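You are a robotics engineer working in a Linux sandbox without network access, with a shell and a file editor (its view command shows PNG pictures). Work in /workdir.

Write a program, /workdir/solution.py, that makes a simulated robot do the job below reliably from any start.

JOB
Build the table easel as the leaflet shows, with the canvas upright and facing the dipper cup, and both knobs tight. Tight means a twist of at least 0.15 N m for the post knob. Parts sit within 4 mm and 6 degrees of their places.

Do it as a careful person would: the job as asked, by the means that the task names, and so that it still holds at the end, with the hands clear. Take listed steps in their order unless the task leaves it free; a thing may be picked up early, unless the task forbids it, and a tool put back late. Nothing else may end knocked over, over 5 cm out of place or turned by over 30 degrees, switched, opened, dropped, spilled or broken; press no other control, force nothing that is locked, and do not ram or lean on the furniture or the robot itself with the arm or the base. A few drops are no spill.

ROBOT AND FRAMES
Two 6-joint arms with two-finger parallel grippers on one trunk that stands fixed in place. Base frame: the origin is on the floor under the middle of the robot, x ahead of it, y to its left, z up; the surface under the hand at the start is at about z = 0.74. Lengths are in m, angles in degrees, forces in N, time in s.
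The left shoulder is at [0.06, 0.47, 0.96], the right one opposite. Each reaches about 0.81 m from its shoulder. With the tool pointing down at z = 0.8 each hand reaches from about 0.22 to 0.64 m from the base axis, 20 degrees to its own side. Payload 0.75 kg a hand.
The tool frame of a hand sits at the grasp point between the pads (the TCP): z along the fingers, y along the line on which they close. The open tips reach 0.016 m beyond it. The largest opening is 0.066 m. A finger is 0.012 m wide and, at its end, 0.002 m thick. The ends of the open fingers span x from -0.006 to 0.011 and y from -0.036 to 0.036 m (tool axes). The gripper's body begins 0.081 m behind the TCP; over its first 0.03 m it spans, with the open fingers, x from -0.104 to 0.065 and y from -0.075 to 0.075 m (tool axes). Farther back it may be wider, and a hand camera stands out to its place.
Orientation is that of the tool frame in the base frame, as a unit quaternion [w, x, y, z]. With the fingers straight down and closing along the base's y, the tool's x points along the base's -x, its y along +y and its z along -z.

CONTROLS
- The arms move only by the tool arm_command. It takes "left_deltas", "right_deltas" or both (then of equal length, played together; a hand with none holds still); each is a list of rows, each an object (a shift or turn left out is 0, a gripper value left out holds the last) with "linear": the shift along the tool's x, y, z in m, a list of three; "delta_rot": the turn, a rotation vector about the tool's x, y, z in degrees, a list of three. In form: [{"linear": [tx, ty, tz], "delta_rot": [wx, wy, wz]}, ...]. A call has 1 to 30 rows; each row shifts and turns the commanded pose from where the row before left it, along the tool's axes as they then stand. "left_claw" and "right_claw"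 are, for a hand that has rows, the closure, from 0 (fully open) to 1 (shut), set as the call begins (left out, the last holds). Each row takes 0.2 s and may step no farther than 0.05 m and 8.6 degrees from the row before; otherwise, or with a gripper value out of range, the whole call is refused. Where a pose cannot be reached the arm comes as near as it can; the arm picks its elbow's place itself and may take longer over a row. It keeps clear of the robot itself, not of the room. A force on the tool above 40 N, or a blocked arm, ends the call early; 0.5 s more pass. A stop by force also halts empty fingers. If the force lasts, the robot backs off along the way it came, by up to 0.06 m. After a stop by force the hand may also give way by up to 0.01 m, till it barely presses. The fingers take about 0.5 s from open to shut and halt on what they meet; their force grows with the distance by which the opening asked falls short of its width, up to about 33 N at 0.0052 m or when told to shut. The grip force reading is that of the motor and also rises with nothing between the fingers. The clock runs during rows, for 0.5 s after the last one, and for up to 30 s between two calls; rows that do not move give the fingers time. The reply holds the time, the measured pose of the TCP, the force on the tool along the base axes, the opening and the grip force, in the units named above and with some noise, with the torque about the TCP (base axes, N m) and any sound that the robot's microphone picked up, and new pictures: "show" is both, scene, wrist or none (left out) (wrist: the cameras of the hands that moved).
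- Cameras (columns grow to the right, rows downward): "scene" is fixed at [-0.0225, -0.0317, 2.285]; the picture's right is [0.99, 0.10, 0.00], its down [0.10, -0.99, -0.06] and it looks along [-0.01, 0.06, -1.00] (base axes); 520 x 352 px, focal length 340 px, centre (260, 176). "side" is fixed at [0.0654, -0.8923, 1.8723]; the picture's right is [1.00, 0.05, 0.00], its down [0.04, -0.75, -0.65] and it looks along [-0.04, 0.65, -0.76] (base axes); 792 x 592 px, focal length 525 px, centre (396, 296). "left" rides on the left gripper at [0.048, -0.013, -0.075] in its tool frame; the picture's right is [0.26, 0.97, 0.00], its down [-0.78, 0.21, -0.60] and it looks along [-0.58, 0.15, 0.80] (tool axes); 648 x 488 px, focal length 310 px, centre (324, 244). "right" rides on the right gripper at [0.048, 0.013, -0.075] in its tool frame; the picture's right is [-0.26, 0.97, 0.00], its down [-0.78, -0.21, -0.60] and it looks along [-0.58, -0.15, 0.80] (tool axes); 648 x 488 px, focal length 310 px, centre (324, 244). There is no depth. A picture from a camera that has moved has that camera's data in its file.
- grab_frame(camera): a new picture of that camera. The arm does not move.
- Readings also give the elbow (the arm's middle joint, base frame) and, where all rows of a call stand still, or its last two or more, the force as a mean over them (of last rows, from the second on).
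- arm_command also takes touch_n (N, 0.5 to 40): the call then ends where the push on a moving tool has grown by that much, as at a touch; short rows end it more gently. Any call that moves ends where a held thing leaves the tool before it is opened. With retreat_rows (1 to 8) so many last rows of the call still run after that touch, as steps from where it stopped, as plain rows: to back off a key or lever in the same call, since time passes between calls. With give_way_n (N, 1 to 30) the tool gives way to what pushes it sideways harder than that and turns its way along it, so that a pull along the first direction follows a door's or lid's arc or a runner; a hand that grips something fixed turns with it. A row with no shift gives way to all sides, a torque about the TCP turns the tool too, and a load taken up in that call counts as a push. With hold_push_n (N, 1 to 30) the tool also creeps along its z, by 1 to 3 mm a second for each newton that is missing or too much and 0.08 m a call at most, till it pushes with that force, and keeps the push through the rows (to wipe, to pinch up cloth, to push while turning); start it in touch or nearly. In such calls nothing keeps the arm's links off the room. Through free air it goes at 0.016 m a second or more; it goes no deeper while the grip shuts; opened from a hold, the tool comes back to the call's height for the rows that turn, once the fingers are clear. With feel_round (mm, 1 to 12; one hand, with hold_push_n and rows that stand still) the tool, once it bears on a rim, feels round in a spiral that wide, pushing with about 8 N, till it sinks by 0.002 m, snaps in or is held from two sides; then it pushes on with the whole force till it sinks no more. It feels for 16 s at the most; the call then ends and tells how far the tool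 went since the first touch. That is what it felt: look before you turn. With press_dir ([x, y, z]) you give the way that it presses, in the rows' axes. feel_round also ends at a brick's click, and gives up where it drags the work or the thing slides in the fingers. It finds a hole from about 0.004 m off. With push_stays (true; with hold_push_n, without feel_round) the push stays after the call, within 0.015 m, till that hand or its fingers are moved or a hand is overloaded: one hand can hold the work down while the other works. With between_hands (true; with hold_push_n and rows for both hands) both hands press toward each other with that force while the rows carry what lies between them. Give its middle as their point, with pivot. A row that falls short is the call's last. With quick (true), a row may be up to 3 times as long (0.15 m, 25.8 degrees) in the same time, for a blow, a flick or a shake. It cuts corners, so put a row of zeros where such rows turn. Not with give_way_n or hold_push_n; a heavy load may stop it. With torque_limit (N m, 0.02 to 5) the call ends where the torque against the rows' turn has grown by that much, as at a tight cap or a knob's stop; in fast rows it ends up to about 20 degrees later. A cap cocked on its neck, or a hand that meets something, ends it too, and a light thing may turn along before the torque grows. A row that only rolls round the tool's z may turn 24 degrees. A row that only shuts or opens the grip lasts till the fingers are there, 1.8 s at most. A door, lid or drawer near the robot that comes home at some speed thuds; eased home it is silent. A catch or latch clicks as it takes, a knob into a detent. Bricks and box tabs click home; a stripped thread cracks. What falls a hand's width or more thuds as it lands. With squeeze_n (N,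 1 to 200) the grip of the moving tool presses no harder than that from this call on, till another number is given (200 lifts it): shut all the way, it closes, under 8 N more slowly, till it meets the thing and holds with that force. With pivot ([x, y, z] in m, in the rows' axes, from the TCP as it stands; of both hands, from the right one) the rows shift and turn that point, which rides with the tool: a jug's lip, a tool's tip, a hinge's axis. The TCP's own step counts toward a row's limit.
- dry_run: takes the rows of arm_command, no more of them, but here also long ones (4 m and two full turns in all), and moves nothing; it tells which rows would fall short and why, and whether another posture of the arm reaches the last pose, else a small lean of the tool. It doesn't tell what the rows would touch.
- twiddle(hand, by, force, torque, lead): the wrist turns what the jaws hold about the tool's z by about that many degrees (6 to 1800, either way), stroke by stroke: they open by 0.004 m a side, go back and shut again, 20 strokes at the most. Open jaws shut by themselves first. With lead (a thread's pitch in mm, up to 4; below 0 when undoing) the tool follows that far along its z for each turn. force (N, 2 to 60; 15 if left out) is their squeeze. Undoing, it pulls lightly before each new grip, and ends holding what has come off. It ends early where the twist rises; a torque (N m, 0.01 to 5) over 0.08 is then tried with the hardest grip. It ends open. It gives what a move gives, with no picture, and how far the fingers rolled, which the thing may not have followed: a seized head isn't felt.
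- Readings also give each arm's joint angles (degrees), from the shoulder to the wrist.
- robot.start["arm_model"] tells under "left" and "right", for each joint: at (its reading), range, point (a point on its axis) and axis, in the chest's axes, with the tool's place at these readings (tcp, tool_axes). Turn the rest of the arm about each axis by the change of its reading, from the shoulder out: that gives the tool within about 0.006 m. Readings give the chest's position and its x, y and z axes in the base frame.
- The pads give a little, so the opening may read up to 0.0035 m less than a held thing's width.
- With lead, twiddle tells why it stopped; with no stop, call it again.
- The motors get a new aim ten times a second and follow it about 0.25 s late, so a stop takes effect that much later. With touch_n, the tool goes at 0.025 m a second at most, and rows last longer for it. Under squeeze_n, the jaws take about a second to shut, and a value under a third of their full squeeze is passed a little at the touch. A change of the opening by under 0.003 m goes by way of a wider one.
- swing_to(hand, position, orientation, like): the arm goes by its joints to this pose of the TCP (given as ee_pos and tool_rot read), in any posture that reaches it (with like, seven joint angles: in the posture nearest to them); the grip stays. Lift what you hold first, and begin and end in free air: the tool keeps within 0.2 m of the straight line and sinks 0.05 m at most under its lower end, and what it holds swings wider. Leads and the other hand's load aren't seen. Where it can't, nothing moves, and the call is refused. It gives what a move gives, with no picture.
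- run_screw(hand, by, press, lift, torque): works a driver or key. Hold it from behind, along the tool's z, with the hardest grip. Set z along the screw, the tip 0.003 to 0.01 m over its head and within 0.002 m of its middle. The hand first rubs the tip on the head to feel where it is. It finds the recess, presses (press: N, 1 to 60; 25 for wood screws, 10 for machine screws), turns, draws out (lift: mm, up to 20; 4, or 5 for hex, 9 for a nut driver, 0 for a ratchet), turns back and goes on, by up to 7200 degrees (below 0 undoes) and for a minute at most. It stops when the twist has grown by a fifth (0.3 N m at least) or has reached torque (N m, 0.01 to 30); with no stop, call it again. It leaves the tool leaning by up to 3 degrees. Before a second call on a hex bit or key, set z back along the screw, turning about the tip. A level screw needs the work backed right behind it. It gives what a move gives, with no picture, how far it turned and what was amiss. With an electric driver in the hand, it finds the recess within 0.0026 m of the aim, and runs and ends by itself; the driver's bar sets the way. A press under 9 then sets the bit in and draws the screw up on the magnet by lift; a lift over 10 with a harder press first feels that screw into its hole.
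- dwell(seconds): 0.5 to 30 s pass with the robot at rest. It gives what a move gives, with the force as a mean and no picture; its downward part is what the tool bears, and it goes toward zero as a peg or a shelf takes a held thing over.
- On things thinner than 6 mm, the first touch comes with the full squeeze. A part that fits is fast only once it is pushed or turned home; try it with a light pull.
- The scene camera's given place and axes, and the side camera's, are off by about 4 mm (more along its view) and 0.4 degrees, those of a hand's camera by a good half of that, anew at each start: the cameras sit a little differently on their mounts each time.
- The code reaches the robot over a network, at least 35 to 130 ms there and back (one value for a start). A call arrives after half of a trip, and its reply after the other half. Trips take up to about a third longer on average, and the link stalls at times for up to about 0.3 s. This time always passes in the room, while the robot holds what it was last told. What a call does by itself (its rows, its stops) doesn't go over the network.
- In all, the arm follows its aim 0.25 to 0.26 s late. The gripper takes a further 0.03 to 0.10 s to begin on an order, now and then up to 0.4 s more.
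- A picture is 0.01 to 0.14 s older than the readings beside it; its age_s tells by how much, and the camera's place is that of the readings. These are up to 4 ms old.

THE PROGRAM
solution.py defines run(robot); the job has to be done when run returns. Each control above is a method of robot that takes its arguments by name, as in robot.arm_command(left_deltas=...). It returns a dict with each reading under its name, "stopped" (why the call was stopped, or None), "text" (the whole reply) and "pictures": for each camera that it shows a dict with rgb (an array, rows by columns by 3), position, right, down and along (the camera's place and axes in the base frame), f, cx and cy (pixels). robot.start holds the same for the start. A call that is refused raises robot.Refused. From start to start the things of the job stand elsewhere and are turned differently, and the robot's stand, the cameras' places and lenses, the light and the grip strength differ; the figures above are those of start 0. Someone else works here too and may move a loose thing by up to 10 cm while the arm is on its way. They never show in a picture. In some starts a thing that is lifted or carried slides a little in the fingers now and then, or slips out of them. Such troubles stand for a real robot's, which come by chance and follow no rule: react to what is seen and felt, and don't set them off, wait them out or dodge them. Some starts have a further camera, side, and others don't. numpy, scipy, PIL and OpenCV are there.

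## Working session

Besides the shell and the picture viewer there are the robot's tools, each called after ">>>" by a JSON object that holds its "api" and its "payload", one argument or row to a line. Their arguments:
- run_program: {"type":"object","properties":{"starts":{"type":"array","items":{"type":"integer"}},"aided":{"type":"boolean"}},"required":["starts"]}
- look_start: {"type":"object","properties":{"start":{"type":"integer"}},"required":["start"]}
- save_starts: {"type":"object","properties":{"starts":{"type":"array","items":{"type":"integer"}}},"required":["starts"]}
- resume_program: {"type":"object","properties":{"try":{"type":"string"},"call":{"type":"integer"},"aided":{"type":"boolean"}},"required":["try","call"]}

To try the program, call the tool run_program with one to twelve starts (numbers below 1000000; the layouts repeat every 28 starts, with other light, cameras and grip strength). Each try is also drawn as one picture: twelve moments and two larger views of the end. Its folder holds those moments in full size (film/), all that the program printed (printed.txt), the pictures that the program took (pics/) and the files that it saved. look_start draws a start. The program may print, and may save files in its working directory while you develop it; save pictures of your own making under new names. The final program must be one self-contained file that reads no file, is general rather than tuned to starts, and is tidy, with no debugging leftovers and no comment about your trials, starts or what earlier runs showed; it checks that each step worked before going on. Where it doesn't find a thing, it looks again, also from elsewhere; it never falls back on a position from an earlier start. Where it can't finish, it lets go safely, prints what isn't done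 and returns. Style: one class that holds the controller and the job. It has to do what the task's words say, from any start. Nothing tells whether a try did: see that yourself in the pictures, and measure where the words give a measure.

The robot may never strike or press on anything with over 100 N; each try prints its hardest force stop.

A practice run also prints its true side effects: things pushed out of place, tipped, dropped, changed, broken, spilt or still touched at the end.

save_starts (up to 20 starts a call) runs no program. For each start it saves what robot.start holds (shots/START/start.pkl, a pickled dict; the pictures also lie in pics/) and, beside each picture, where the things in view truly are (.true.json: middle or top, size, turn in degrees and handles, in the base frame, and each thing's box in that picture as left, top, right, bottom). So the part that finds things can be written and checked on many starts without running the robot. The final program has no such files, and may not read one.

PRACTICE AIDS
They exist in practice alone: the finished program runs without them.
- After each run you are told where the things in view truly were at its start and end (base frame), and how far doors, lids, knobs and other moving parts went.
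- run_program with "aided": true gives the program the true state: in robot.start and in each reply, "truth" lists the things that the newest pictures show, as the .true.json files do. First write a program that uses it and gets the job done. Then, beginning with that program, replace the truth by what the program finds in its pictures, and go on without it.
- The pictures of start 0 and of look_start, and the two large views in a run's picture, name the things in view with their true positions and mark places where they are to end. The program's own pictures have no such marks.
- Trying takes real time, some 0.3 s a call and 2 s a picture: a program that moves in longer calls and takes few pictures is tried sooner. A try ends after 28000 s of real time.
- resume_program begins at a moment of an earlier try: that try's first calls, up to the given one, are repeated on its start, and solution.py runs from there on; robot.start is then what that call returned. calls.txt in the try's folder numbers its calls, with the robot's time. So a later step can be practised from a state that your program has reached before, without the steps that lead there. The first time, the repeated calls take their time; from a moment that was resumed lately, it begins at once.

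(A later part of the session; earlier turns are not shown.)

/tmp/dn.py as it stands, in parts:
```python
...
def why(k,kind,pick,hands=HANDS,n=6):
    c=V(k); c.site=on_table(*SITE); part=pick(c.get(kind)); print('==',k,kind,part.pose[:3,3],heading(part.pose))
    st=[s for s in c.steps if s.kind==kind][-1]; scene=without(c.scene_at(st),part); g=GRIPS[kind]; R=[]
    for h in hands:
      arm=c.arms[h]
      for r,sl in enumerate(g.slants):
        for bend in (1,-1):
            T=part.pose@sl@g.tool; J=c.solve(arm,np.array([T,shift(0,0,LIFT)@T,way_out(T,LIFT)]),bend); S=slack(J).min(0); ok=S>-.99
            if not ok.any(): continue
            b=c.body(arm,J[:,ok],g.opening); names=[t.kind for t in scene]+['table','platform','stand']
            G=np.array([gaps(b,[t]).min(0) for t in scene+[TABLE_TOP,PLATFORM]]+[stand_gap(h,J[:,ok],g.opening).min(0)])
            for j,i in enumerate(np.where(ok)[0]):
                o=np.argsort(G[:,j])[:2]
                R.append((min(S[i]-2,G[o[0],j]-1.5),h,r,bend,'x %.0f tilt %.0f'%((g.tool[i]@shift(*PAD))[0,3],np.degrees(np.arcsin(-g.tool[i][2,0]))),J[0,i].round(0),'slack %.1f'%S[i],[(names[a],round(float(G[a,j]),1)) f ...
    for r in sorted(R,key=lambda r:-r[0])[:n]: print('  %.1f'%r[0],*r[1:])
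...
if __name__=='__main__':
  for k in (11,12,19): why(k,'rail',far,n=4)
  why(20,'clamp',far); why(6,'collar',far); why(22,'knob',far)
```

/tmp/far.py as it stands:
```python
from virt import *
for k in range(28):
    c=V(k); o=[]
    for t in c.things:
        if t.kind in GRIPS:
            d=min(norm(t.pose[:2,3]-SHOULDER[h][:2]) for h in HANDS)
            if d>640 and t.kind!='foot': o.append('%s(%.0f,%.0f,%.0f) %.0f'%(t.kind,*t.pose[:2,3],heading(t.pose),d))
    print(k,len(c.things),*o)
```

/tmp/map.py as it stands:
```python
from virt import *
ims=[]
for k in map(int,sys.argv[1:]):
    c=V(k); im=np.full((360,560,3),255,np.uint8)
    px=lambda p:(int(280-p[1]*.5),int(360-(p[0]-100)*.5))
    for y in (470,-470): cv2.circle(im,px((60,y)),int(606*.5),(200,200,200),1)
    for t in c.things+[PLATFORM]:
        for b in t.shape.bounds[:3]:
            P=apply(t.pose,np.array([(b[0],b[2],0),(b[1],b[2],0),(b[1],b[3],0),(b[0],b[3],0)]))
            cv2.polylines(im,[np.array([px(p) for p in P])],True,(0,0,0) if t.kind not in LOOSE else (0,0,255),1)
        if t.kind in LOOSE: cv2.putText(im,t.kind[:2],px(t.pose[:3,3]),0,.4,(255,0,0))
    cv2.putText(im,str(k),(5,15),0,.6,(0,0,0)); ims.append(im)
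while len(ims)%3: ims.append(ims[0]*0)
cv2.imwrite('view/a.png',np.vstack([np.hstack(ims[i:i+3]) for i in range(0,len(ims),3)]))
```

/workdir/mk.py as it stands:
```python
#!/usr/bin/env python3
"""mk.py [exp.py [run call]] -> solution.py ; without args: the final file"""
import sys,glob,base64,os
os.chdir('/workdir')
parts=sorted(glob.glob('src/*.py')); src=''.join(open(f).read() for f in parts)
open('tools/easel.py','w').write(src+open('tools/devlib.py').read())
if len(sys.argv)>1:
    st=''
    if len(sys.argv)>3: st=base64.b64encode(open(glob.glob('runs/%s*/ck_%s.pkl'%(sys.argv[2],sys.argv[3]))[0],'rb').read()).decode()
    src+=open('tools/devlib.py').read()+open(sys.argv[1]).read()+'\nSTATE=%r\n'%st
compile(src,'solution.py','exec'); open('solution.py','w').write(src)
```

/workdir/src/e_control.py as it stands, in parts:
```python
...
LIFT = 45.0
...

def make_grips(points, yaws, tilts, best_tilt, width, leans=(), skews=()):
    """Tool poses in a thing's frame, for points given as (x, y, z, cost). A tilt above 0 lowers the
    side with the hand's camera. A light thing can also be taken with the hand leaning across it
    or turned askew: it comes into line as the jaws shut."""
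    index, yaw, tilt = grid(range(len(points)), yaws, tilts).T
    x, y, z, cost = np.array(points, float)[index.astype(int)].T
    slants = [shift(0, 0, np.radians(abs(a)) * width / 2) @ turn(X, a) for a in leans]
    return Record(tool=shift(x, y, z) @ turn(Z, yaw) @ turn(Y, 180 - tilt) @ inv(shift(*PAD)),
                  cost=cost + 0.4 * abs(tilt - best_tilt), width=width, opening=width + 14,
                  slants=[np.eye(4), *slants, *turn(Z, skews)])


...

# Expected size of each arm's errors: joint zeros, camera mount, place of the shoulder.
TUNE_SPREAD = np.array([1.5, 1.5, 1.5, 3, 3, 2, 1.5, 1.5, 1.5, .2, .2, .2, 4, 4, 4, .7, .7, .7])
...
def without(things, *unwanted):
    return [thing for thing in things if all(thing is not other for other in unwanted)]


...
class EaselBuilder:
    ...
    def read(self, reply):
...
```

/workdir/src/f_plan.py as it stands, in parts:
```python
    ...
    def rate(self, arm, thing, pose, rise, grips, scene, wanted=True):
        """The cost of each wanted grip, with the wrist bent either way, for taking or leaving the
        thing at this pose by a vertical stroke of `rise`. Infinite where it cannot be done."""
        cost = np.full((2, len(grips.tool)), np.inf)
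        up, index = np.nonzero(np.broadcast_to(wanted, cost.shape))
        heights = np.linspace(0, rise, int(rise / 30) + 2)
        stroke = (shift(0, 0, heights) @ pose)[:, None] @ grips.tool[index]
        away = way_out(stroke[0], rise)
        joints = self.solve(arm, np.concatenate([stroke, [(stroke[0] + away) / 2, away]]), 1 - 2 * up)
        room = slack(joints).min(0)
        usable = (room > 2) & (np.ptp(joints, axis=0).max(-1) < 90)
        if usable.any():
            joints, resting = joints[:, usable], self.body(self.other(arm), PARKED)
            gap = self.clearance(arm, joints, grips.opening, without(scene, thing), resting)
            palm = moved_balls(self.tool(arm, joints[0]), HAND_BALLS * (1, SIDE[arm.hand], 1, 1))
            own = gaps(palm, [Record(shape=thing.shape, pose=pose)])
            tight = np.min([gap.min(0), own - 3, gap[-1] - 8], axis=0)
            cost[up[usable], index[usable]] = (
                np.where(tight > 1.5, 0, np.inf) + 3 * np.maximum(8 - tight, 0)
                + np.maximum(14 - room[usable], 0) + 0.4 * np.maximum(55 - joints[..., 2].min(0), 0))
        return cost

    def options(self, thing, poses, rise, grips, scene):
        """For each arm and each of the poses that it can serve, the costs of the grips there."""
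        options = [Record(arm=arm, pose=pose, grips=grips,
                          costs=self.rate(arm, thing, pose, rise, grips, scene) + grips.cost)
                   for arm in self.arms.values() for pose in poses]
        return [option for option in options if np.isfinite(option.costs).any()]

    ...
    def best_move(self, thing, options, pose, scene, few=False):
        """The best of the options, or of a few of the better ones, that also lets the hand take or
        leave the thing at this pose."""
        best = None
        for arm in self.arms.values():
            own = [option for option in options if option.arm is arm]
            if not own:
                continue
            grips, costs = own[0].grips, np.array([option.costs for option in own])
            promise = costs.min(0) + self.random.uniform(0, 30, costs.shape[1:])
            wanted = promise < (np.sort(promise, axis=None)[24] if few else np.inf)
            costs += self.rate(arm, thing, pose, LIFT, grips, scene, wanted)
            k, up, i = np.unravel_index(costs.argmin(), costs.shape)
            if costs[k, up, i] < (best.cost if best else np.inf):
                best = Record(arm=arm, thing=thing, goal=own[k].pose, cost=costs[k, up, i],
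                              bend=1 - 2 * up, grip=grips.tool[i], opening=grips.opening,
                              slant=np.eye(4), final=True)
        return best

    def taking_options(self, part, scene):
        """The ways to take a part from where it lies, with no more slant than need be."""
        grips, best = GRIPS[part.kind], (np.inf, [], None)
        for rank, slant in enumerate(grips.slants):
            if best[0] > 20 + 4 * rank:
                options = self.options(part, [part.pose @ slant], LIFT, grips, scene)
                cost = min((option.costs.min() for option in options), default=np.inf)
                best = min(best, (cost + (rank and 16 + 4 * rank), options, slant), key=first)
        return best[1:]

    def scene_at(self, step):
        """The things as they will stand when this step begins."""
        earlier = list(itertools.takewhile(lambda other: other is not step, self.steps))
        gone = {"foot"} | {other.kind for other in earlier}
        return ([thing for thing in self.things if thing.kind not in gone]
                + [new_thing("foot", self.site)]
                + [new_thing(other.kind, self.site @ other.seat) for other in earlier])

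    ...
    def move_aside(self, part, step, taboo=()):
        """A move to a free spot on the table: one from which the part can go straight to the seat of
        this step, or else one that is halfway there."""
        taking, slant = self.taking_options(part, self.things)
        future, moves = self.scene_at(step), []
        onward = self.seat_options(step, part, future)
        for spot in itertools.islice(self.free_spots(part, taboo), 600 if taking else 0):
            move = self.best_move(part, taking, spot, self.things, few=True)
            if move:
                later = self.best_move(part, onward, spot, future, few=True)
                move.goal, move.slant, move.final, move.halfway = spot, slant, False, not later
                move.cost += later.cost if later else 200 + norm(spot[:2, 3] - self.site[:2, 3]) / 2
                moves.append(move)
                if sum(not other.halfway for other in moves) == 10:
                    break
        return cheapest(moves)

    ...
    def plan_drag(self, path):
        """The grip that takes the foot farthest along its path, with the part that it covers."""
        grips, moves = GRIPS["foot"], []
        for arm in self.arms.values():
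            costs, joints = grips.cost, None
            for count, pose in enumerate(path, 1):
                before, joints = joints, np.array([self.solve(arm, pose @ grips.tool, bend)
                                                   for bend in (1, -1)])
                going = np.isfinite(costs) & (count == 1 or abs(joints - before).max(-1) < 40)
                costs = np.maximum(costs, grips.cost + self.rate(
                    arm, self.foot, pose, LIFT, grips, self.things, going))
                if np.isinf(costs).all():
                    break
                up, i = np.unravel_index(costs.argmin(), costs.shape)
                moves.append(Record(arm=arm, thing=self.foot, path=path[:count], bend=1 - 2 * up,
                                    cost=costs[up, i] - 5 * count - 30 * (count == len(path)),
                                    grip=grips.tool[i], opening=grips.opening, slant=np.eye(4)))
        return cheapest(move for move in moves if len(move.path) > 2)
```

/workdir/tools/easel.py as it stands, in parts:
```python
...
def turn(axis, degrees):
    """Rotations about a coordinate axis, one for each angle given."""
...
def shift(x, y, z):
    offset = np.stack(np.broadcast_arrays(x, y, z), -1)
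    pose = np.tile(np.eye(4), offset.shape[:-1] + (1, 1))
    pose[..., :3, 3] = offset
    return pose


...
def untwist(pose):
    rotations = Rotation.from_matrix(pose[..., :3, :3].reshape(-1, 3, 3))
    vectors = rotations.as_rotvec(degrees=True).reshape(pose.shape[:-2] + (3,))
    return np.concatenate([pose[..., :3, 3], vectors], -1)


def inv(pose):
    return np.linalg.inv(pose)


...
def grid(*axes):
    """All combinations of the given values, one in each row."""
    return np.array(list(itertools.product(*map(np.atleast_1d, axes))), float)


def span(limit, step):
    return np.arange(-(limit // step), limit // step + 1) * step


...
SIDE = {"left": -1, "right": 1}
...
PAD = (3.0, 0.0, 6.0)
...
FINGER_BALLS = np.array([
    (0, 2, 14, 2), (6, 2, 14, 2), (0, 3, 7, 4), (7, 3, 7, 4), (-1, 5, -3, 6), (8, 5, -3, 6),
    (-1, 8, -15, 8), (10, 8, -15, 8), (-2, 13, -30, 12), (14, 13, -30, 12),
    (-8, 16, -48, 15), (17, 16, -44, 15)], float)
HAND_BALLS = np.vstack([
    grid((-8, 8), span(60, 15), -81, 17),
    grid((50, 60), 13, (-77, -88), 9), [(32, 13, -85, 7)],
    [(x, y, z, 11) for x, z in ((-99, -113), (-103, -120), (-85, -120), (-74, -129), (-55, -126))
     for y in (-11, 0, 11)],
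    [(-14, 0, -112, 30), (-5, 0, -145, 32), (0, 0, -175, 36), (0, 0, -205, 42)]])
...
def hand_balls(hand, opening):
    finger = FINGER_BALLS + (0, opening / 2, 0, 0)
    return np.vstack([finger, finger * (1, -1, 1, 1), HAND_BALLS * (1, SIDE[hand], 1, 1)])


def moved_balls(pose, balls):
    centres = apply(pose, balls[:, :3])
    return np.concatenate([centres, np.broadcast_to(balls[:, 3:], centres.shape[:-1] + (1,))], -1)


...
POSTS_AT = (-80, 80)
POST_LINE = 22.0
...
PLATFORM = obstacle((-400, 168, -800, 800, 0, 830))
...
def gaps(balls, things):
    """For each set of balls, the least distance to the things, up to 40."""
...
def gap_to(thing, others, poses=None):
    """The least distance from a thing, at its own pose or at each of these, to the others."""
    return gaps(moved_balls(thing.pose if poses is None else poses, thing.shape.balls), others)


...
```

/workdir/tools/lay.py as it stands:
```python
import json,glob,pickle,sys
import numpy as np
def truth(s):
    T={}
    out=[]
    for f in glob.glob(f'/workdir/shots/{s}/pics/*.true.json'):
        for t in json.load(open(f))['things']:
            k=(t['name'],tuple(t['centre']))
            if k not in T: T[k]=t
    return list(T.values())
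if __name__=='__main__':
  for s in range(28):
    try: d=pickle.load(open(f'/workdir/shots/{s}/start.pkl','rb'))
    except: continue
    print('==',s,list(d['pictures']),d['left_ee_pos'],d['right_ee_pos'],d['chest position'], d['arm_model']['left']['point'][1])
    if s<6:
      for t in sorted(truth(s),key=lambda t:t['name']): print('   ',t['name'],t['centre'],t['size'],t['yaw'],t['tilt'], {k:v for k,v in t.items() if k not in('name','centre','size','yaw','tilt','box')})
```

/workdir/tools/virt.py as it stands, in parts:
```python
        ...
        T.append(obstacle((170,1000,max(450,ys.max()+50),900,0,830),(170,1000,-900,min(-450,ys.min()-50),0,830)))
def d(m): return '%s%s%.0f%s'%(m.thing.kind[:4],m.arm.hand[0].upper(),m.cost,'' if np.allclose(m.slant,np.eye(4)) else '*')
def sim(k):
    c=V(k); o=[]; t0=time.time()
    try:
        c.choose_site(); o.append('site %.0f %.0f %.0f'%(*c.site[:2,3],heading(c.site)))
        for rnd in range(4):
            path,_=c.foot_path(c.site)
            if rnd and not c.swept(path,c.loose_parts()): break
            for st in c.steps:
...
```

```bash
cd /workdir; python3 - <<'E'
s=open('src/e_control.py').read()
a=s.index('def make_grips'); b=s.index('# Expected size')
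s=s[:a]+'''def make_grips(points, yaws, tilts, best_tilt, width, leans=0, skews=0, shortfalls=0):
    """Tool poses in a thing's frame, for points given as (x, y, z, cost). A tilt above 0 lowers the
    side with the hand's camera. For awkward places the hand may also lean across the thing, stand
    askew or stop short; `pulled` is how the thing would move if it came into line with the jaws."""
    index, yaw, tilt, lean, skew, short = grid(range(len(points)), yaws, tilts, leans, skews,
                                               shortfalls).T
    x, y, z, cost = np.array(points, float)[index.astype(int)].T
    pulled = (shift(x, y - 0.3 * lean, z + np.radians(abs(lean)) * width / 2)
              @ turn(Z, skew) @ turn(X, lean) @ shift(-x, -y, -z))
    tool = shift(x, y, z) @ turn(Z, yaw) @ turn(Y, 180 - tilt) @ inv(shift(*PAD[:2], PAD[2] + short))
    return Record(tool=pulled @ tool, pulled=pulled, width=width, opening=width + 14,
                  cost=cost + 0.4 * abs(tilt - best_tilt) + 2 * (abs(lean) + short) + abs(skew))


def along_bar(cost):
    return [(x, 0, 13.5, cost * abs(x)) for x in (0, 40, -40, 80, -80)]


TWO_WAYS, FOUR_WAYS, ALL_WAYS = (0, 180), range(0, 360, 90), range(0, 360, 15)
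GRIPS = {
    "foot": make_grips([(x, POST_LINE + y, 32, abs(y) / 3) for y in (0, -12, 12) for x in POSTS_AT],
                       (90, 270), span(40, 10), 0, 36),
    "post": make_grips([(0, 0, 60, 0), (0, 0, 75, 2)], FOUR_WAYS, range(45, 86, 5), 55, 14),
    "collar": make_grips([(0, 0, 15, 0)], FOUR_WAYS, range(-60, 71, 2), 50, 26),
    "ledge": make_grips([(x, 0, 13.5, abs(x) / 2) for x in (0, 5, -5)], TWO_WAYS, span(50, 2), 18, 48),
    "canvas": make_grips([(0, 0, 78, 0)], TWO_WAYS, span(50, 5), 15, 16),
    "clamp": make_grips([(0, 0, 13.5, 0)], TWO_WAYS, span(50, 5), 15, 28),
    "rail": make_grips([(0, 0, 13.5, 0)], TWO_WAYS, span(50, 5), 15, 24),
    "knob": make_grips([(0, 0, 15, 0)], ALL_WAYS, span(50, 10), 0, 26),
    "cup": make_grips([(0, 0, 22, 0)], ALL_WAYS, span(50, 10), 0, 38),
}
# Good enough to move a part to a better spot on the table, not to mount it.
AWKWARD_GRIPS = {
    "collar": make_grips([(0, 0, 15, 0)], FOUR_WAYS, (-45, -30, 30, 40, 46, 52, 56, 60), 50, 26,
                         skews=span(24, 8), shortfalls=(0, 6, 12)),
    "ledge": make_grips(along_bar(0.4), TWO_WAYS, span(50, 10), 0, 48, span(8, 4), span(10, 10)),
    "clamp": make_grips(along_bar(0.3), TWO_WAYS, span(50, 10), 0, 28, span(14, 7), span(10, 10)),
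    "rail": make_grips(along_bar(0.3), TWO_WAYS, span(50, 10), 0, 24, span(16, 4), span(10, 10)),
    "knob": make_grips([(0, 0, 15, 0)], ALL_WAYS, (-50, -45, 45, 50, 55), 0, 26, shortfalls=(3, 6)),
    "cup": make_grips([(0, 0, 20, 0)], ALL_WAYS, (-50, -45, 45, 50, 55, 60), 0, 38, shortfalls=(3, 6)),
}
SCREWING = make_grips([(-PAD[0], 0, 14, 0)], 0, 0, 0, 26)
SCREWING.tool, SCREWING.cost = turn(Z, ALL_WAYS) @ SCREWING.tool, np.zeros(len(ALL_WAYS))

'''+s[b:]
open('src/e_control.py','w').write(s)
s=open('src/f_plan.py').read()
a=s.index('    def taking_options'); b=s.index('    def scene_at')
s=s[:a]+'''    def taking_options(self, part):
        """The ways to take a part from where it lies: awkward ones only if there is no good one."""
        options = self.options(part, [part.pose], LIFT, GRIPS[part.kind], self.things)
        if any(option.costs.min() < 45 for option in options):
            return options
        grips = AWKWARD_GRIPS[part.kind]
        room = gap_to(part, without(self.things, part) + [PLATFORM], part.pose @ grips.pulled)
        wanted = room > min(4, room.max() - 2)
        return self.options(part, [part.pose], LIFT, grips, self.things, wanted) or options

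'''+s[b:]
s=s.replace('def options(self, thing, poses, rise, grips, scene):','def options(self, thing, poses, rise, grips, scene, wanted=True):').replace('''costs=self.rate(arm, thing, pose, rise, grips, scene) + grips.cost)''','''costs=self.rate(arm, thing, pose, rise, grips, scene, wanted) + grips.cost)''')
s=s.replace('''bend=1 - 2 * up, grip=grips.tool[i], opening=grips.opening,
                              slant=np.eye(4), final=True)''','''bend=1 - 2 * up, grip=grips.tool[i], opening=grips.opening, final=True)''').replace(', slant=np.eye(4)','')
s=s.replace('taking, slant = self.taking_options(part, self.things)\n        future, moves = self.scene_at(step), []','taking, future, moves = self.taking_options(part), self.scene_at(step), []').replace('move.goal, move.slant, move.final, move.halfway = spot, slant, False, not later','move.goal, move.final, move.halfway = spot, False, not later')
s=s.replace('''            palm = moved_balls(self.tool(arm, joints[0]), HAND_BALLS * (1, SIDE[arm.hand], 1, 1))
            own = gaps(palm, [Record(shape=thing.shape, pose=pose)])
            tight = np.min([gap.min(0), own - 3, gap[-1] - 8], axis=0)
''','''            hand = moved_balls(self.tool(arm, joints[0]), hand_balls(arm.hand, grips.opening))
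            fingers, palm = (gaps(balls, [Record(shape=thing.shape, pose=pose)])
                             for balls in np.split(hand, [2 * len(FINGER_BALLS)], axis=1))
            tight = np.min([gap.min(0), gap[-1] - 8, 2 * fingers - 2, palm - 3], axis=0)
''')
open('src/f_plan.py','w').write(s)
s=open('tools/virt.py').read()
a=s.index('def d(m)'); b=s.index('def sim')
s=s[:a]+'''def d(m):
    x=''
    if m.thing.kind in AWKWARD_GRIPS:
        g=AWKWARD_GRIPS[m.thing.kind]; i=np.where(abs(g.tool-m.grip).max((1,2))<1e-9)[0]
        if len(i) and not m.final:
            p=(m.grip@shift(*PAD))[:3,3]; r=untwist(g.pulled[i[0]]); x='*(x%.0f z%.0f t%.0f l%.0f s%.0f)'%(p[0],p[2],np.degrees(np.arcsin(-m.grip[2,0])),r[3],r[5])
    return '%s%s%.0f%s'%(m.thing.kind[:4],m.arm.hand[0].upper(),m.cost,x)
'''+s[b:]
open('tools/virt.py','w').write(s)
E
./mk.py; ./va 4 6 7 11 12 13 15 19 20 22 24
```

```text
                                                                               ^^^^^
                                                                               ^^^^^
                                                                               ^^^^^
                                                                               ^^^^^
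                                                                               ^^^^^
                                                                               ^^^^^
                                                                               ^^^^^
                                                                               ^^^^^
                                                                               ^^^^^
                                                                               ^^^^^
                                                                               ^^^^^
    path,_=c.foot_path(c.site); m=c.plan_drag(path); o.append('drag%s%d/%.0f'%(m.arm.hand[0].upper(),len(m.path),m.cost+5*len(m.path)+30*(len(m.path)==25))); c.foot.pose=m.path[-1]
    path,_=c.foot_path(c.site); m=c.plan_drag(path); o.append('drag%s%d/%.0f'%(m.arm.hand[0].upper(),len(m.path),m.cost+5*len(m.path)+30*(len(m.path)==25))); c.foot.pose=m.path[-1]
    path,_=c.foot_path(c.site); m=c.plan_drag(path); o.append('drag%s%d/%.0f'%(m.arm.hand[0].upper(),len(m.path),m.cost+5*len(m.path)+30*(len(m.path)==25))); c.foot.pose=m.path[-1]
    path,_=c.foot_path(c.site); m=c.plan_drag(path); o.append('drag%s%d/%.0f'%(m.arm.hand[0].upper(),len(m.path),m.cost+5*len(m.path)+30*(len(m.path)==25))); c.foot.pose=m.path[-1]
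    path,_=c.foot_path(c.site); m=c.plan_drag(path); o.append('drag%s%d/%.0f'%(m.arm.hand[0].upper(),len(m.path),m.cost+5*len(m.path)+30*(len(m.path)==25))); c.foot.pose=m.path[-1]
    path,_=c.foot_path(c.site); m=c.plan_drag(path); o.append('drag%s%d/%.0f'%(m.arm.hand[0].upper(),len(m.path),m.cost+5*len(m.path)+30*(len(m.path)==25))); c.foot.pose=m.path[-1]
    path,_=c.foot_path(c.site); m=c.plan_drag(path); o.append('drag%s%d/%.0f'%(m.arm.hand[0].upper(),len(m.path),m.cost+5*len(m.path)+30*(len(m.path)==25))); c.foot.pose=m.path[-1]
    path,_=c.foot_path(c.site); m=c.plan_drag(path); o.append('drag%s%d/%.0f'%(m.arm.hand[0].upper(),len(m.path),m.cost+5*len(m.path)+30*(len(m.path)==25))); c.foot.pose=m.path[-1]
    path,_=c.foot_path(c.site); m=c.plan_drag(path); o.append('drag%s%d/%.0f'%(m.arm.hand[0].upper(),len(m.path),m.cost+5*len(m.path)+30*(len(m.path)==25))); c.foot.pose=m.path[-1]
    path,_=c.foot_path(c.site); m=c.plan_drag(path); o.append('drag%s%d/%.0f'%(m.arm.hand[0].upper(),len(m.path),m.cost+5*len(m.path)+30*(len(m.path)==25))); c.foot.pose=m.path[-1]
    path,_=c.foot_path(c.site); m=c.plan_drag(path); o.append('drag%s%d/%.0f'%(m.arm.hand[0].upper(),len(m.path),m.cost+5*len(m.path)+30*(len(m.path)==25))); c.foot.pose=m.path[-1]
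  File "/workdir/tools/virt.py", line 33, in sim
  File "/workdir/tools/virt.py", line 33, in sim
  File "/workdir/tools/virt.py", line 33, in sim
  File "/workdir/tools/virt.py", line 33, in sim
  File "/workdir/tools/virt.py", line 33, in sim
  File "/workdir/tools/virt.py", line 33, in sim
  File "/workdir/tools/virt.py", line 33, in sim
  File "/workdir/tools/virt.py", line 33, in sim
  File "/workdir/tools/virt.py", line 33, in sim
  File "/workdir/tools/virt.py", line 33, in sim
  File "/workdir/tools/virt.py", line 33, in sim
AttributeError: 'NoneType' object has no attribute 'arm'
AttributeError: 'NoneType' object has no attribute 'arm'
AttributeError: 'NoneType' object has no attribute 'arm'
AttributeError: 'NoneType' object has no attribute 'arm'
AttributeError: 'NoneType' object has no attribute 'arm'
AttributeError: 'NoneType' object has no attribute 'arm'
AttributeError: 'NoneType' object has no attribute 'arm'
AttributeError: 'NoneType' object has no attribute 'arm'
AttributeError: 'NoneType' object has no attribute 'arm'
AttributeError: 'NoneType' object has no attribute 'arm'
AttributeError: 'NoneType' object has no attribute 'arm'
Traceback (most recent call last):
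Traceback (most recent call last):
Traceback (most recent call last):
Traceback (most recent call last):
Traceback (most recent call last):
Traceback (most recent call last):
Traceback (most recent call last):
Traceback (most recent call last):
Traceback (most recent call last):
Traceback (most recent call last):
Traceback (most recent call last):
4 site 340 0 -90 clr:collL65 clr:ledgL58 clr:railR66*(x0 z15 t0 l-8 s0) clr:knobL30 FAIL AttributeError("'NoneType' object has no attribute 'arm'") 13s
6 site 340 0 -105 clr:collR32 clr:knobR45 clr:cupL26 FAIL AttributeError("'NoneType' object has no attribute 'arm'") 15s
7 site 340 0 -90 clr:railR66*(x0 z15 t0 l8 s0) clr:knobL30 FAIL AttributeError("'NoneType' object has no attribute 'arm'") 12s
11 site 340 0 -90 clr:collL59 clr:ledgL93*(x40 z17 t0 l-8 s0) clr:cupR26 FAIL AttributeError("'NoneType' object has no attribute 'arm'") 18s
12 site 340 0 -90 clr:ledgL79*(x0 z17 t0 l-8 s0) clr:clamR46 clr:knobL30 clr:cupR30 FAIL AttributeError("'NoneType' object has no attribute 'arm'") 9s
13 site 340 0 -90 clr:ledgL62*(x0 z14 t0 l0 s0) clr:railL66*(x0 z15 t0 l-8 s0) clr:knobL30 clr:knobR66 clr:cupL26 FAIL AttributeError("'NoneType' object has no attribute 'arm'") 11s
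15 site 340 0 -90 clr:collL61 clr:collL40 clr:ledgL59 clr:railR77*(x0 z16 t0 l12 s0) FAIL AttributeError("'NoneType' object has no attribute 'arm'") 12s
19 site 340 0 -105 clr:collL43 clr:clamR45 clr:railR100*(x80 z16 t0 l-12 s0) clr:knobL31 clr:cupL26 FAIL AttributeError("'NoneType' object has no attribute 'arm'") 17s
20 site 340 0 -90 clr:collL40 clr:railR85*(x0 z14 t40 l0 s-10) clr:knobL30 FAIL AttributeError("'NoneType' object has no attribute 'arm'") 7s
22 site 340 0 -90 clr:clamR48*(x0 z14 t20 l0 s0) clr:railR46 clr:knobR57 FAIL AttributeError("'NoneType' object has no attribute 'arm'") 7s
24 site 340 0 -90 clr:collL26 clr:collL64*(x4 z19 t46 l0 s-8) clr:cupR26 FAIL AttributeError("'NoneType' object has no attribute 'arm'") 12s
```

```bash
cd /workdir; sed -i 's/POST_LINE + y, 32, abs(y)/POST_LINE + y, 34, abs(y)/' src/e_control.py; sed -i 's/| sort -n/| grep "^[0-9]" | sort -n/' va; ./mk.py; ./va 4 6 7 11 12 13 15 19 20 22 24
```

```text
4 site 340 0 -90 clr:collL65 clr:ledgL58 clr:railR66*(x0 z15 t0 l-8 s0) clr:knobL30 dragL25/8 postL0 postL0 collL24 collL28 ledgL27 canvR17 clamR16 railR16 knobL12 knobR14 cupL28 19s
6 site 340 0 -105 clr:collR32 clr:knobR45 clr:cupL26 dragR25/12 postL0 postL0 rel:collR34 collL18 FAIL collar 33s
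7 site 340 0 -90 clr:railR66*(x0 z15 t0 l8 s0) clr:knobL30 dragR25/8 postL0 postL0 collL11 rel:collL57*(x5 z19 t52 l0 s8) collR17 rel:ledgR320*(x0 z14 t40 l0 s0) rel:ledgL68 ledgL27 canvR17 clamR16 railR16 knobL12 knobR17 cupL26 31s
11 site 340 0 -90 clr:collL59 clr:ledgL93*(x40 z17 t0 l-8 s0) clr:cupR26 dragR25/8 postL0 postL0 collL12 collL37 ledgL27 canvR17 clamR27 FAIL rail 32s
12 site 340 0 -90 clr:ledgL79*(x0 z17 t0 l-8 s0) clr:clamR46 clr:knobL30 clr:cupR30 dragL25/22 postL0 postL0 collL24 collL37 ledgL27 canvR17 clamR16 FAIL rail 19s
13 site 340 0 -90 clr:ledgL62*(x0 z14 t0 l0 s0) clr:railL66*(x0 z15 t0 l-8 s0) clr:knobL30 clr:knobR66 clr:cupL26 dragL21/23 dragL25/8 postL0 postL0 collL15 collL30 ledgL27 canvR17 clamR21 railL16 knobL12 knobR12 cupL26 23s
15 site 340 0 -90 clr:collL61 clr:collL40 clr:ledgL59 clr:railR77*(x0 z16 t0 l12 s0) dragR25/8 postL0 postL0 collL11 collL25 ledgL27 canvR17 clamR16 railR16 knobL13 knobR12 cupL26 20s
19 site 340 0 -105 clr:collL43 clr:clamR45 clr:railR100*(x80 z16 t0 l-12 s0) clr:knobL31 clr:cupL26 dragL25/8 postL0 postL0 collL19 collR20 ledgL27 canvR19 clamR15 railR15 knobL13 knobR24 cupL26 28s
20 site 340 0 -90 clr:collL40 clr:railR85*(x0 z14 t40 l0 s-10) clr:knobL30 dragL25/8 postL0 postL2 collL15 collL25 ledgL27 canvR25 rel:clamL142*(x80 z17 t-39 l-14 s10) clamL16 railR16 knobL12 knobR12 cupR29 17s
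22 site 340 0 -90 clr:clamR48*(x0 z14 t20 l0 s0) clr:railR46 clr:knobR57 dragL25/29 postL0 postL6 collL11 collL34 ledgL27 canvR17 clamR16 railR16 rel:knobL53*(x1 z17 t55 l0 s0) knobL12 knobR12 cupL26 16s
24 site 340 0 -90 clr:collL26 clr:collL64*(x4 z19 t46 l0 s-8) clr:cupR26 dragL11/8 dragR25/28 postL0 postL0 collL11 collL25 ledgL38 canvR17 clamR16 railR16 rel:knobR285 rel:knobR70 knobL20 knobR12 cupR26 41s
```

```bash
cd /workdir; sed -i 's/g=GRIPS\[kind\]/g=AWKWARD_GRIPS[kind]/; s/for r,sl in enumerate(g.slants):/for r,sl in enumerate([np.eye(4)]):/' /tmp/dn.py; python3 - <<'E'
s=open('/tmp/dn.py').read()
s=s.replace("+['table','platform','stand']","+['table','platform','stand','fingers']").replace("g.opening).min(0)])","g.opening).min(0),2*gaps(b[0,:,:24],[part])-2])").replace("h,r,bend,","h,untwist(g.pulled[i])[3:].round(0),(g.tool[i]@shift(*PAD))[:3,3].round(0),bend,")
s=s.replace("for k in (11,12,19)","for k in (11,12)").replace("why(20,'clamp',far); ","").replace("; why(22,'knob',far)","")
open('/tmp/dn.py','w').write(s)
E
./py /tmp/dn.py; ls shots/12/pics shots/6/pics
```

```text
== 11 rail [ 207. -297.  740.] -91.0
  -0.1 right [-16.   0.   0.] [ 0.  5. 17.] 1 x 0 tilt 0 [ 39.  17. 139.  17.  38. 115.] slack 21.3 [('table', 1.4), ('stand', 3.2)]
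  -0.1 right [-16.   0.   0.] [ 0.  5. 17.] -1 x 0 tilt 0 [  39.   17.  139. -163.  -38.  -65.] slack 2.0 [('table', 1.4), ('stand', 3.2)]
  -0.1 right [-16.   0.   0.] [ 0.  5. 17.] 1 x 0 tilt 0 [ 40.  18. 138.  17.  38. -64.] slack 22.1 [('table', 1.4), ('stand', 3.2)]
  -0.1 right [-16.   0.   0.] [-40.   5.  17.] 1 x -40 tilt 0 [ 45.  20. 133.  18.  40. 121.] slack 25.9 [('table', 1.4), ('stand', 3.9)]
== 12 rail [ 192. -243.  740.] 98.0
  -2.0 right [ 16.  -1. -10.] [-80.  -5.  17.] 1 x -80 tilt -10 [ 42.  19. 137.   5.  43. -52.] slack 23.0 [('stand', -0.5), ('table', 1.0)]
  -2.0 right [ 16.  -1. -10.] [-80.  -5.  17.] 1 x -80 tilt 10 [ 41.  18. 138.   5.  43. 128.] slack 22.1 [('stand', -0.5), ('table', 1.0)]
  -2.6 right [ 16.  -1. -10.] [-80.  -5.  17.] 1 x -80 tilt 0 [ 35.  15. 143.  16.  36. 113.] slack 17.4 [('stand', -1.1), ('table', 1.4)]
  -2.6 right [ 16.  -1. -10.] [-80.  -5.  17.] -1 x -80 tilt 0 [  35.   15.  143. -164.  -36.  -67.] slack 1.3 [('stand', -1.1), ('table', 1.4)]
== 6 collar [643. -25. 740.] 1.0
  -1.3 right [ 0.  0. 24.] [-9. -4. 22.] 1 x -9 tilt 52 [ 41.  67.  49. -45.  18.  53.] slack 0.7 [('fingers', 1.7), ('table', 13.1)]
  -1.3 right [ 0.  0. 24.] [-9. -4. 22.] -1 x -9 tilt 52 [  41.   67.   49.  135.  -18. -127.] slack 0.7 [('fingers', 1.7), ('table', 13.1)]
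  -1.3 right [ 0.  0. 24.] [-5. -2. 18.] 1 x -5 tilt 56 [ 41.  68.  51. -63.  15.  72.] slack 0.7 [('fingers', 1.7), ('table', 8.5)]
  -1.3 right [ 0.  0. 24.] [-5. -2. 18.] -1 x -5 tilt 56 [  41.   68.   51.  117.  -15. -108.] slack 0.7 [('fingers', 1.7), ('table', 8.5)]
  -1.4 right [ 0.  0. 24.] [-9. -4. 22.] 1 x -9 tilt 56 [ 41.  66.  53. -68.  15.  76.] slack 0.6 [('fingers', 1.8), ('table', 11.9)]
  -1.4 right [ 0.  0. 24.] [-9. -4. 22.] -1 x -9 tilt 56 [  41.   66.   53.  112.  -15. -104.] slack 0.6 [('fingers', 1.8), ('table', 11.9)]
shots/12/pics:
000_left.json
000_left.png
000_left.true.json
000_right.json
000_right.png
000_right.true.json
000_scene.json
000_scene.png
000_scene.true.json
000_side.json
000_side.png
000_side.true.json

shots/6/pics:
000_left.json
000_left.png
000_left.true.json
000_right.json
000_right.png
000_right.true.json
000_scene.json
000_scene.png
000_scene.true.json
000_side.json
000_side.png
000_side.true.json
```

```bash
cd /workdir; python3 - <<'E'
def sub(f,a,b,n=1):
    s=open(f).read(); assert s.count(a)>=1,(f,a); open(f,'w').write(s.replace(a,b))
sub('src/f_plan.py','usable = (room > 2) &','usable = (room > grips.margin) &')
sub('src/f_plan.py','np.where(tight > 1.5, 0, np.inf) + 3 * np.maximum(8 - tight, 0)','np.where(tight > grips.margin, 0, np.inf) + 3 * np.maximum(8 - tight, 0)')
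sub('src/f_plan.py','''                + np.maximum(14 - room[usable], 0) + 0.4 * np.maximum(55 - joints[..., 2].min(0), 0))''','''                + np.maximum(14 - room[usable], 0) + 10 * np.maximum(3 - np.minimum(tight, room[usable]), 0)
                + 0.4 * np.maximum(55 - joints[..., 2].min(0), 0))''')
sub('src/e_control.py','''    return Record(tool=pulled @ tool, pulled=pulled, width=width, opening=width + 14,
''','''    awkward = lean.any() or short.any()
    return Record(tool=pulled @ tool, pulled=pulled, width=width, opening=width + 14 + 2 * awkward,
                  margin=0.2 if awkward else 1.5,
''')
sub('src/e_control.py','''make_grips([(0, 0, 15, 0)], FOUR_WAYS, (-45, -30, 30, 40, 46, 52, 56, 60), 50, 26,
                         skews=span(24, 8), shortfalls=(0, 6, 12)),''','''make_grips([(0, 0, 14, 0)], FOUR_WAYS, (-45, -30, 30, 40, 46, 50, 54, 58), 50, 26,
                         skews=span(24, 8), shortfalls=(0, 6, 11, 15)),''')
sub('src/e_control.py','''    return [(x, 0, 13.5, cost * abs(x)) for x in (0, 40, -40, 80, -80)]''','''    return [(x, 0, 13.5, cost * abs(x)) for x in span(88, 44)]''')
sub('src/e_control.py','y - 0.3 * lean','y - 0.33 * lean')
E
./mk.py; ./va 6 11 12 20
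```

```text
6 site 340 0 -105 clr:collR185*(x-10 z24 t46 l0 s24) clr:collR33 clr:knobR45 clr:cupL26 dragR25/12 postL0 postL0 collL27 collR18 ledgL27 canvR41 clamR15 railR15 knobL13 knobR13 cupL26 22s
11 site 340 0 -90 clr:collL59 clr:ledgL111*(x44 z17 t0 l-8 s0) clr:railR158*(x-88 z17 t0 l-16 s0) clr:cupR26 dragR25/8 postL0 postL0 collL12 collL38 ledgL27 canvR17 clamR27 railR16 rel:knobR285 rel:knobR54 knobL12 knobR13 cupR26 35s
12 site 340 0 -90 clr:ledgL104*(x-0 z17 t0 l-8 s10) clr:clamR46 clr:knobL30 clr:cupR30 dragL25/22 postL0 postL0 collL24 collL38 ledgL27 canvR17 clamR16 FAIL rail 13s
20 site 340 0 -90 clr:collL40 clr:clamL182*(x44 z17 t-29 l-14 s10) clr:railR87*(x0 z14 t40 l0 s-10) clr:knobL30 dragL25/8 postL0 postL2 collL15 collL25 ledgL27 canvR25 clamL16 railR16 knobL12 knobR12 cupR29 12s
```

```bash
cd /workdir; ls -t /tmp/*.py | head -12; cat tools/calib_sets.py; for f in $(ls -t /tmp/*.py | head -12 | grep -v "dn.py\|prof\|far.py\|d7\|map.py\|exp.py" | head -4); do echo "#### $f"; cat $f; done
```

```text
/tmp/dn.py
/tmp/prof.py
/tmp/far.py
/tmp/d7.py
/tmp/map.py
/tmp/b.py
/tmp/a.py
/tmp/exp.py
/tmp/c7.py
/tmp/c6.py
/tmp/c5.py
/tmp/c4.py
from sets import *
import functools
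class C(Base):
    def __init__(s):
        s.arms={h:Record(hand=h,tune=np.zeros(18),load=None) for h in HANDS}; s.things=[]; s.steps=[]; s.sightings=[]
def sight(c,v,f):
    c.sightings.append(Record(hand=v.hand,joints=v.joints,group=0,foot=c.sightings[0].foot if c.sightings else c.foot.pose,seen=inv(v.pose)@f.pose,trust=np.linalg.cholesky(inv(f.doubt)).T))
out={}
for s in map(int,sys.argv[1:]):
    V=views(SETS[s]); F=[t for t in tthings(s) if t.kind=='foot'][0]; c=C(); c.foot=None; t0=time.time()
    for i in (3,7) if s not in (18,22) else (3,15):
        v=ready(V[i]); m,P=likely_poses(functools.cache(lambda z:edge_mosaic([v],z)),SHAPES['foot'],np.eye(4),1)[0]
        f=new_thing('foot',P); c.foot=c.foot or new_thing('foot',P); fit([v],[(f,UNKNOWN)],[],(8,6,4,3,2,2)); sight(c,v,f)
    c.calibrate(); o=''
    for i in range(8,22):
        v=ready(V[i],c.arms[V[i].hand].tune); f=new_thing('foot',c.foot.pose)
        f.pose=hunt([v],[f],v.pose,grid(0,0,0,span(6,.5),span(6,.5),span(6,2)),[])@f.pose
        fit([v],[(f,UNKNOWN)],[],(8,6,4,3,2,2)); o+=' %2.0f/%.0f'%(f.support*100,untwist(inv(f.pose)@c.foot.pose)[3:].__abs__().max())
        if f.support>.6 and f.shown>60: sight(c,v,f)
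    r=c.calibrate(); print(s,o,'| res',np.sort(r)[[len(r)//2,-2,-1]].round(1),untwist(inv(F.pose)@c.foot.pose)[[0,1,5]],'%.0fs'%(time.time()-t0))
    pickle.dump({h:a.tune for h,a in c.arms.items()},open('runs/%s/tune.pkl'%SETS[s],'wb'))
#### /tmp/b.py
from sets import *
for s in map(int,sys.argv[1:]):
    V=tviews(s); T=tthings(s); t0=time.time(); M=functools.cache(lambda z:edge_mosaic(V,z)); o=''; found=[t for t in T if t.kind not in('leaflet','holder','post','rest','knob')]
    for k,n in (('holder',1),('leaflet',1)):
        C=likely_poses(M,SHAPES[k],np.eye(4),300); R=[]; o+=' |'+k[:4]
        for i,(m,P) in enumerate(C):
            t=new_thing(k,P)
            if len(R)>=n+5 or gaps(moved_balls(t.pose,t.shape.balls),found+[PLATFORM])<-3: continue
            if k=='leaflet': t.pose=hunt(V,[t],t.pose,grid(span(100,3),0,0,0,0,0),found)@t.pose
            fit(best_views(V,t,found),[(t,resting(t.pose))],found,(5,4,3,2)); t.m=m; t.i=i; R.append(t)
        R.sort(key=lambda t:-t.m*t.support); keep=[]
        for t in R:
            ok=any(norm(t.pose[:2,3]-u.pose[:2,3])<15 and (k in('cup','knob','canvas') or abs((heading(inv(u.pose)@t.pose)+t.shape.period/2)%t.shape.period-t.shape.period/2)<8) for u in T if u.kind==k)
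            if len(keep)<=n+1: o+=' %s%.0f*%.0f#%d'%('' if ok else 'X' if len(keep)<n else 'x',t.m*100,t.support*100,t.i)
            keep.append(t)
        found+=keep[:n]
        if k=='holder':
            for x in (-35,35):
                t=new_thing('post',keep[0].pose@shift(x,0,6)); P=t.pose; found.append(t); fit(best_views(V,t,found),[(t,resting(t.pose))],found,(4,3,2)); o+=' p%.2f %s'%(t.support,untwist(inv(P)@t.pose)[[0,1,5]].round(1))
    print(s,o,'%.0fs'%(time.time()-t0),flush=True)
#### /tmp/a.py
from sets import *
import functools
class C(Base):
    def __init__(s):
        s.arms={h:Record(hand=h,tune=np.zeros(18),load=None) for h in HANDS}; s.things=[]; s.steps=[]; s.sightings=[]
def sight(c,v,f):
    c.sightings.append(Record(hand=v.hand,joints=v.joints,group=0,foot=c.sightings[0].foot if c.sightings else c.foot.pose,seen=inv(v.pose)@f.pose,trust=np.linalg.cholesky(inv(f.doubt)).T))
out={}
for s in map(int,sys.argv[1:]):
    V=views(SETS[s]); F=[t for t in tthings(s) if t.kind=='foot'][0]; c=C(); c.foot=None; t0=time.time()
    for i in (3,7) if s not in (18,22) else (3,15):
        v=ready(V[i]); m,P=likely_poses(functools.cache(lambda z:edge_mosaic([v],z)),SHAPES['foot'],np.eye(4),1)[0]
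        f=new_thing('foot',P); c.foot=c.foot or new_thing('foot',P); fit([v],[(f,UNKNOWN)],[],(8,6,4,3,2,2)); sight(c,v,f)
    c.calibrate(); o=''
    for i in range(8,22):
        v=ready(V[i],c.arms[V[i].hand].tune); f=new_thing('foot',c.foot.pose)
        f.pose=hunt([v],[f],v.pose,grid(0,0,0,span(6,.5),span(6,.5),span(6,2)),[])@f.pose
        fit([v],[(f,UNKNOWN)],[],(8,6,4,3,2,2)); o+=' %2.0f/%.0f'%(f.support*100,untwist(inv(f.pose)@c.foot.pose)[3:].__abs__().max())
        if f.support>.6 and f.shown>60: sight(c,v,f)
    r=c.calibrate(); print(s,o,'| res',np.sort(r)[[len(r)//2,-2,-1]].round(1),untwist(inv(F.pose)@c.foot.pose)[[0,1,5]],'%.0fs'%(time.time()-t0))
    pickle.dump({h:a.tune for h,a in c.arms.items()},open('runs/%s/tune.pkl'%SETS[s],'wb'))
#### /tmp/c7.py
from dims import *
def knob(R,z0,H,rb,bore):
    e=ring(0,0,H,R)+ring(0,0,z0,R,1)+flanks(R,z0,H)+ring(0,0,H,bore)+ring(0,0,0,rb,1)+flanks(rb,0,z0)
    return shape(e,[block(13,13,0,16)],[block(12*a,12*b,5.2,15.8) for a,b in((.96,.26),(.7,.7),(.26,.96))]+[block(5,5,0,5)],period=15,spacing=3.3)
def clamp(hx,hy,H,hh):
    return carved(block(hx,hy,0,H),[block(hh,hh,0,H,x) for x in POSTS_AT],period=180,spacing=3.07)
def rail(hx,hy,H,r):
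    b=block(hx,hy,0,H); return shape(wireframe(b)+ring(-80,0,H,r)+ring(80,0,H,r),[b],period=180,spacing=3.07)
V=views('025'); ims=[]
for kind,ns,build,p in(('knob',(422,435,438,449,452,458),knob,dict(R=13,z0=5,H=16,rb=8,bore=3)),('clamp',(334,352,355,369),clamp,dict(hx=100,hy=14,H=16,hh=7.7)),('rail',(383,398,401,410),rail,dict(hx=100,hy=12,H=12,r=4))):
  G=[]
  for n in ns:
    vs=[ready(v) for v in V if v.n==n]; T=[new_thing(k,q) for k,q in vs[0].things]; t=min((t for t in T if t.kind==kind),key=lambda t:norm(t.pose[:3,3]-vs[0].pose[:3,3])); t.shape=build(**p); t0=t.pose
    for v in vs:
        t=Record(**vars(t)); t.pose=t0; sc=[x for x in T if norm(x.pose[:3,3]-t0[:3,3])>0]
        t.pose=hunt([v],[t],v.pose,grid(span(6,.5),span(6,.5),0,0,0,0),sc)@t.pose; fit([v],[(t,IN_HAND)],sc); G.append(([v],t,sc))
  fitdims(build,p,G,np.repeat([1.5,1.],3))
  for (v,),t,sc in G[:8 if kind=='knob' else 4]:
    c=project(v,apply(inv(v.pose)@t.pose,np.array([[0,0,8.]])))[0].astype(int); w=60 if kind=='knob' else 160; c=np.clip(c,w,np.array([648,488])-w); z=3
    ims.append(cv2.resize(draw(v,[t],sc,z)[(c[1]-w)*z:(c[1]+w)*z,(c[0]-w)*z:(c[0]+w)*z],(360,360),interpolation=cv2.INTER_AREA))
cv2.imwrite('view/a.png',np.vstack([np.hstack(ims[i:i+4]) for i in range(0,len(ims)-3,4)]))
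#### /tmp/c6.py
from off import *
c=load('023',212); c.sightings=pickle.load(open('/tmp/S.pkl','rb')); c.calibrate(); 
for t in c.things:
    if t.seat is None and t is not c.foot: t.pose=shift(0,0,(746 if t.kind=='canvas' else 740)-t.pose[2,3])@t.pose
for st in c.steps[3:5]:
    t=time.time(); m=c.plan(st); print(time.time()-t,m.arm.hand,m.final,m.cost,m.goal[:3,3])
c.robot.n=212; open('runs/023_start2/ck_212.pkl','wb').write(dumps((212,c.state())))
```

```bash
cd /workdir; python3 - <<'E'
import sys; sys.path.insert(0,'tools')
from lay import truth
from collections import Counter
print(Counter((t['name'],round(t['tilt'])) for k in range(28) for t in truth(k)))
E
head -c 3500 runs/031_start2/printed.txt; ls runs/031_start2; sed -n 1,30p exp/e8.py
```

```text
Counter({('easel post', 0): 56, ('square collar', 0): 56, ('post knob', 0): 55, ('easel foot', 0): 28, ('grooved ledge', 0): 28, ('landscape canvas', 0): 28, ('clamp bar', 0): 28, ('head rail', 0): 28, ('dipper cup', 0): 28, ('canvas rest', 0): 27, ('post holder', 0): 26, ('leaflet', 0): 13, ('manikin forearm', 0): 1, ('long frame moulding', 0): 1, ('short frame moulding', 0): 1})
[533 849s] 105 lag 0.25 [-0.03 -0.04] [373.58  82.21 969.72] 24.4 ('foot', [342, 1, 759], -89.0) ('post', [365, 81, 855], -180.0) ('rail', [367, 0, 942], 90.0) ('knob', [367, 81, 956], -52.0)
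[535 851s] 99 lag 0.15 [-0.03 -0.06] [373.48  82.21 969.91] 24.4 ('foot', [342, 1, 759], -89.0) ('post', [365, 81, 855], -180.0) ('rail', [367, 1, 942], 90.0) ('knob', [367, 81, 956], -58.0)
[537 853s] 93 lag 0.55 [-0.03 -0.  ] [373.58  82.31 969.81] 24.4 ('foot', [342, 1, 759], -89.0) ('post', [365, 81, 855], -180.0) ('rail', [367, 1, 942], 90.0) ('knob', [367, 81, 956], -63.0)
[539 855s] 87 lag 0.55 [-0.06 -0.04] [373.58  82.41 969.7 ] 24.5 ('foot', [342, 1, 759], -89.0) ('post', [365, 81, 855], -180.0) ('rail', [367, 1, 942], 90.0) ('knob', [367, 81, 956], -69.0)
[541 857s] 81 lag 0.45 [-0.05 -0.05] [373.38  82.51 969.7 ] 24.5 ('foot', [342, 1, 759], -89.0) ('post', [365, 81, 855], -180.0) ('rail', [367, 1, 942], 89.0) ('knob', [367, 81, 956], -75.0)
[543 859s] 75 lag 0.75 [-0.09 -0.1 ] [373.58  82.51 969.6 ] 24.5 ('foot', [342, 1, 759], -89.0) ('post', [365, 81, 855], 180.0) ('rail', [366, 1, 942], 89.0) ('knob', [367, 81, 956], -81.0)
[545 860s] 69 lag 0.65 [-0.13 -0.1 ] [372.98  82.51 969.7 ] 24.5 ('foot', [342, 1, 759], -89.0) ('post', [365, 81, 855], 180.0) ('rail', [365, 1, 942], 89.0) ('knob', [367, 81, 956], -87.0)
[547 862s] 63 lag 1.05 [-0.16 -0.15] [373.08  82.61 969.6 ] 24.5 ('foot', [342, 1, 759], -89.0) ('post', [365, 81, 855], 179.0) ('rail', [365, 1, 942], 88.0) ('knob', [367, 81, 956], -93.0)
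[549 864s] 57 lag 1.05 [-0.23 -0.17] [373.08  82.61 969.6 ] 24.5 ('foot', [342, 1, 759], -89.0) ('post', [365, 81, 855], 179.0) ('rail', [364, 1, 942], 88.0) ('knob', [367, 81, 956], -98.0)
[551 866s] 51 lag 1.45 [-0.29 -0.22] [372.98  82.91 969.39] 24.4 ('foot', [342, 1, 759], -89.0) ('post', [365, 81, 855], 179.0) ('rail', [364, 1, 942], 88.0) ('knob', [367, 81, 956], -104.0)
[553 868s] 45 lag 1.85 [-0.27 -0.22] [373.48  82.92 969.39] 24.4 ('foot', [342, 1, 759], -89.0) ('post', [365, 81, 855], 179.0) ('rail', [365, 0, 942], 88.0) ('knob', [367, 81, 956], -108.0)
[555 870s] 39 lag 1.75 [-0.26 -0.26] [373.38  83.01 969.39] 24.7 ('foot', [342, 1, 759], -89.0) ('post', [366, 81, 855], 179.0) ('rail', [365, 0, 942], 88.0) ('knob', [368, 81, 956], -110.0)
[557 872s] 33 lag 1.85 [-0.27 -0.26] [373.08  83.42 969.37] 25.1 ('foot', [342, 1, 759], -89.0) ('post', [366, 81, 855], 179.0) ('rail', [366, 0, 942], 88.0) ('knob', [369, 81, 956], -111.0)
[559 874s] 27 lag 1.15 [-0.19 -0.19] [373.08  84.32 969.45] 24.1 ('foot', [342, 1, 759], -89.0) ('post', [366, 81, 855], 179.0) ('rail', [368, 0, 942], 88.0) ('knob', [370, 81, 956], -111.0)
[559 874s] CK end
real 76 s cpu 2
calls.txt
ck_559.pkl
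film
film.png
pics
printed.txt
solution.py
trace.pkl
class Dev(Com):
    def kn(s):
        for t in s.robot.truth:
            if t['name']=='post knob' and t['centre'][2]>.8: return t['centre'],t['yaw'],t['tilt']
    def main(s):
        st=leaflet_steps()
        for a,b in zip(s.steps,st):
            b.part=a.part
            if a.kind=='clamp': a.part.seat=a.part.seat.copy(); a.part.seat[2,3]=b.seat[2,3]
        s.steps=st; s.set_easel(s.foot.pose)
        step=s.steps[8]; m=s.plan(step); arm=m.arm; s.take(m); s.lift(arm); o=s.other(arm)
        at,W,seat=s.mount(step,m); s.p(s.kn(),arm.joints)
        for h in (8,5):
            s.glide(arm,at(h),1.5); s.look(o); s.p('h',h,s.offset(step,seat,h,m.thing)[0].round(1),s.F(arm),s.kn())
        s.m=m; s.seat=seat; s.ck('on stud')
        for k in range(8):
            r=s.roll(arm,300,torque_limit=.2); s.look(o); s.p('roll',arm.joints[5],arm.aim[5],s.offset(step,seat,0,m.thing)[0].round(1),s.F(arm),r['left_wrist_torque'],r.get('heard'),s.kn())
            if r['stopped']: break
            arm.load=None; s.set_jaws(arm,38); s.roll(arm,-300); s.glide(arm,shift(0,0,-.8)@s.tool(arm,arm.target)); s.set_jaws(arm,0); s.p('   regrip',arm.opening,s.tool(arm)[:3,3]); arm.load=m.thing; s.ck()
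        s.tr('foot')
```

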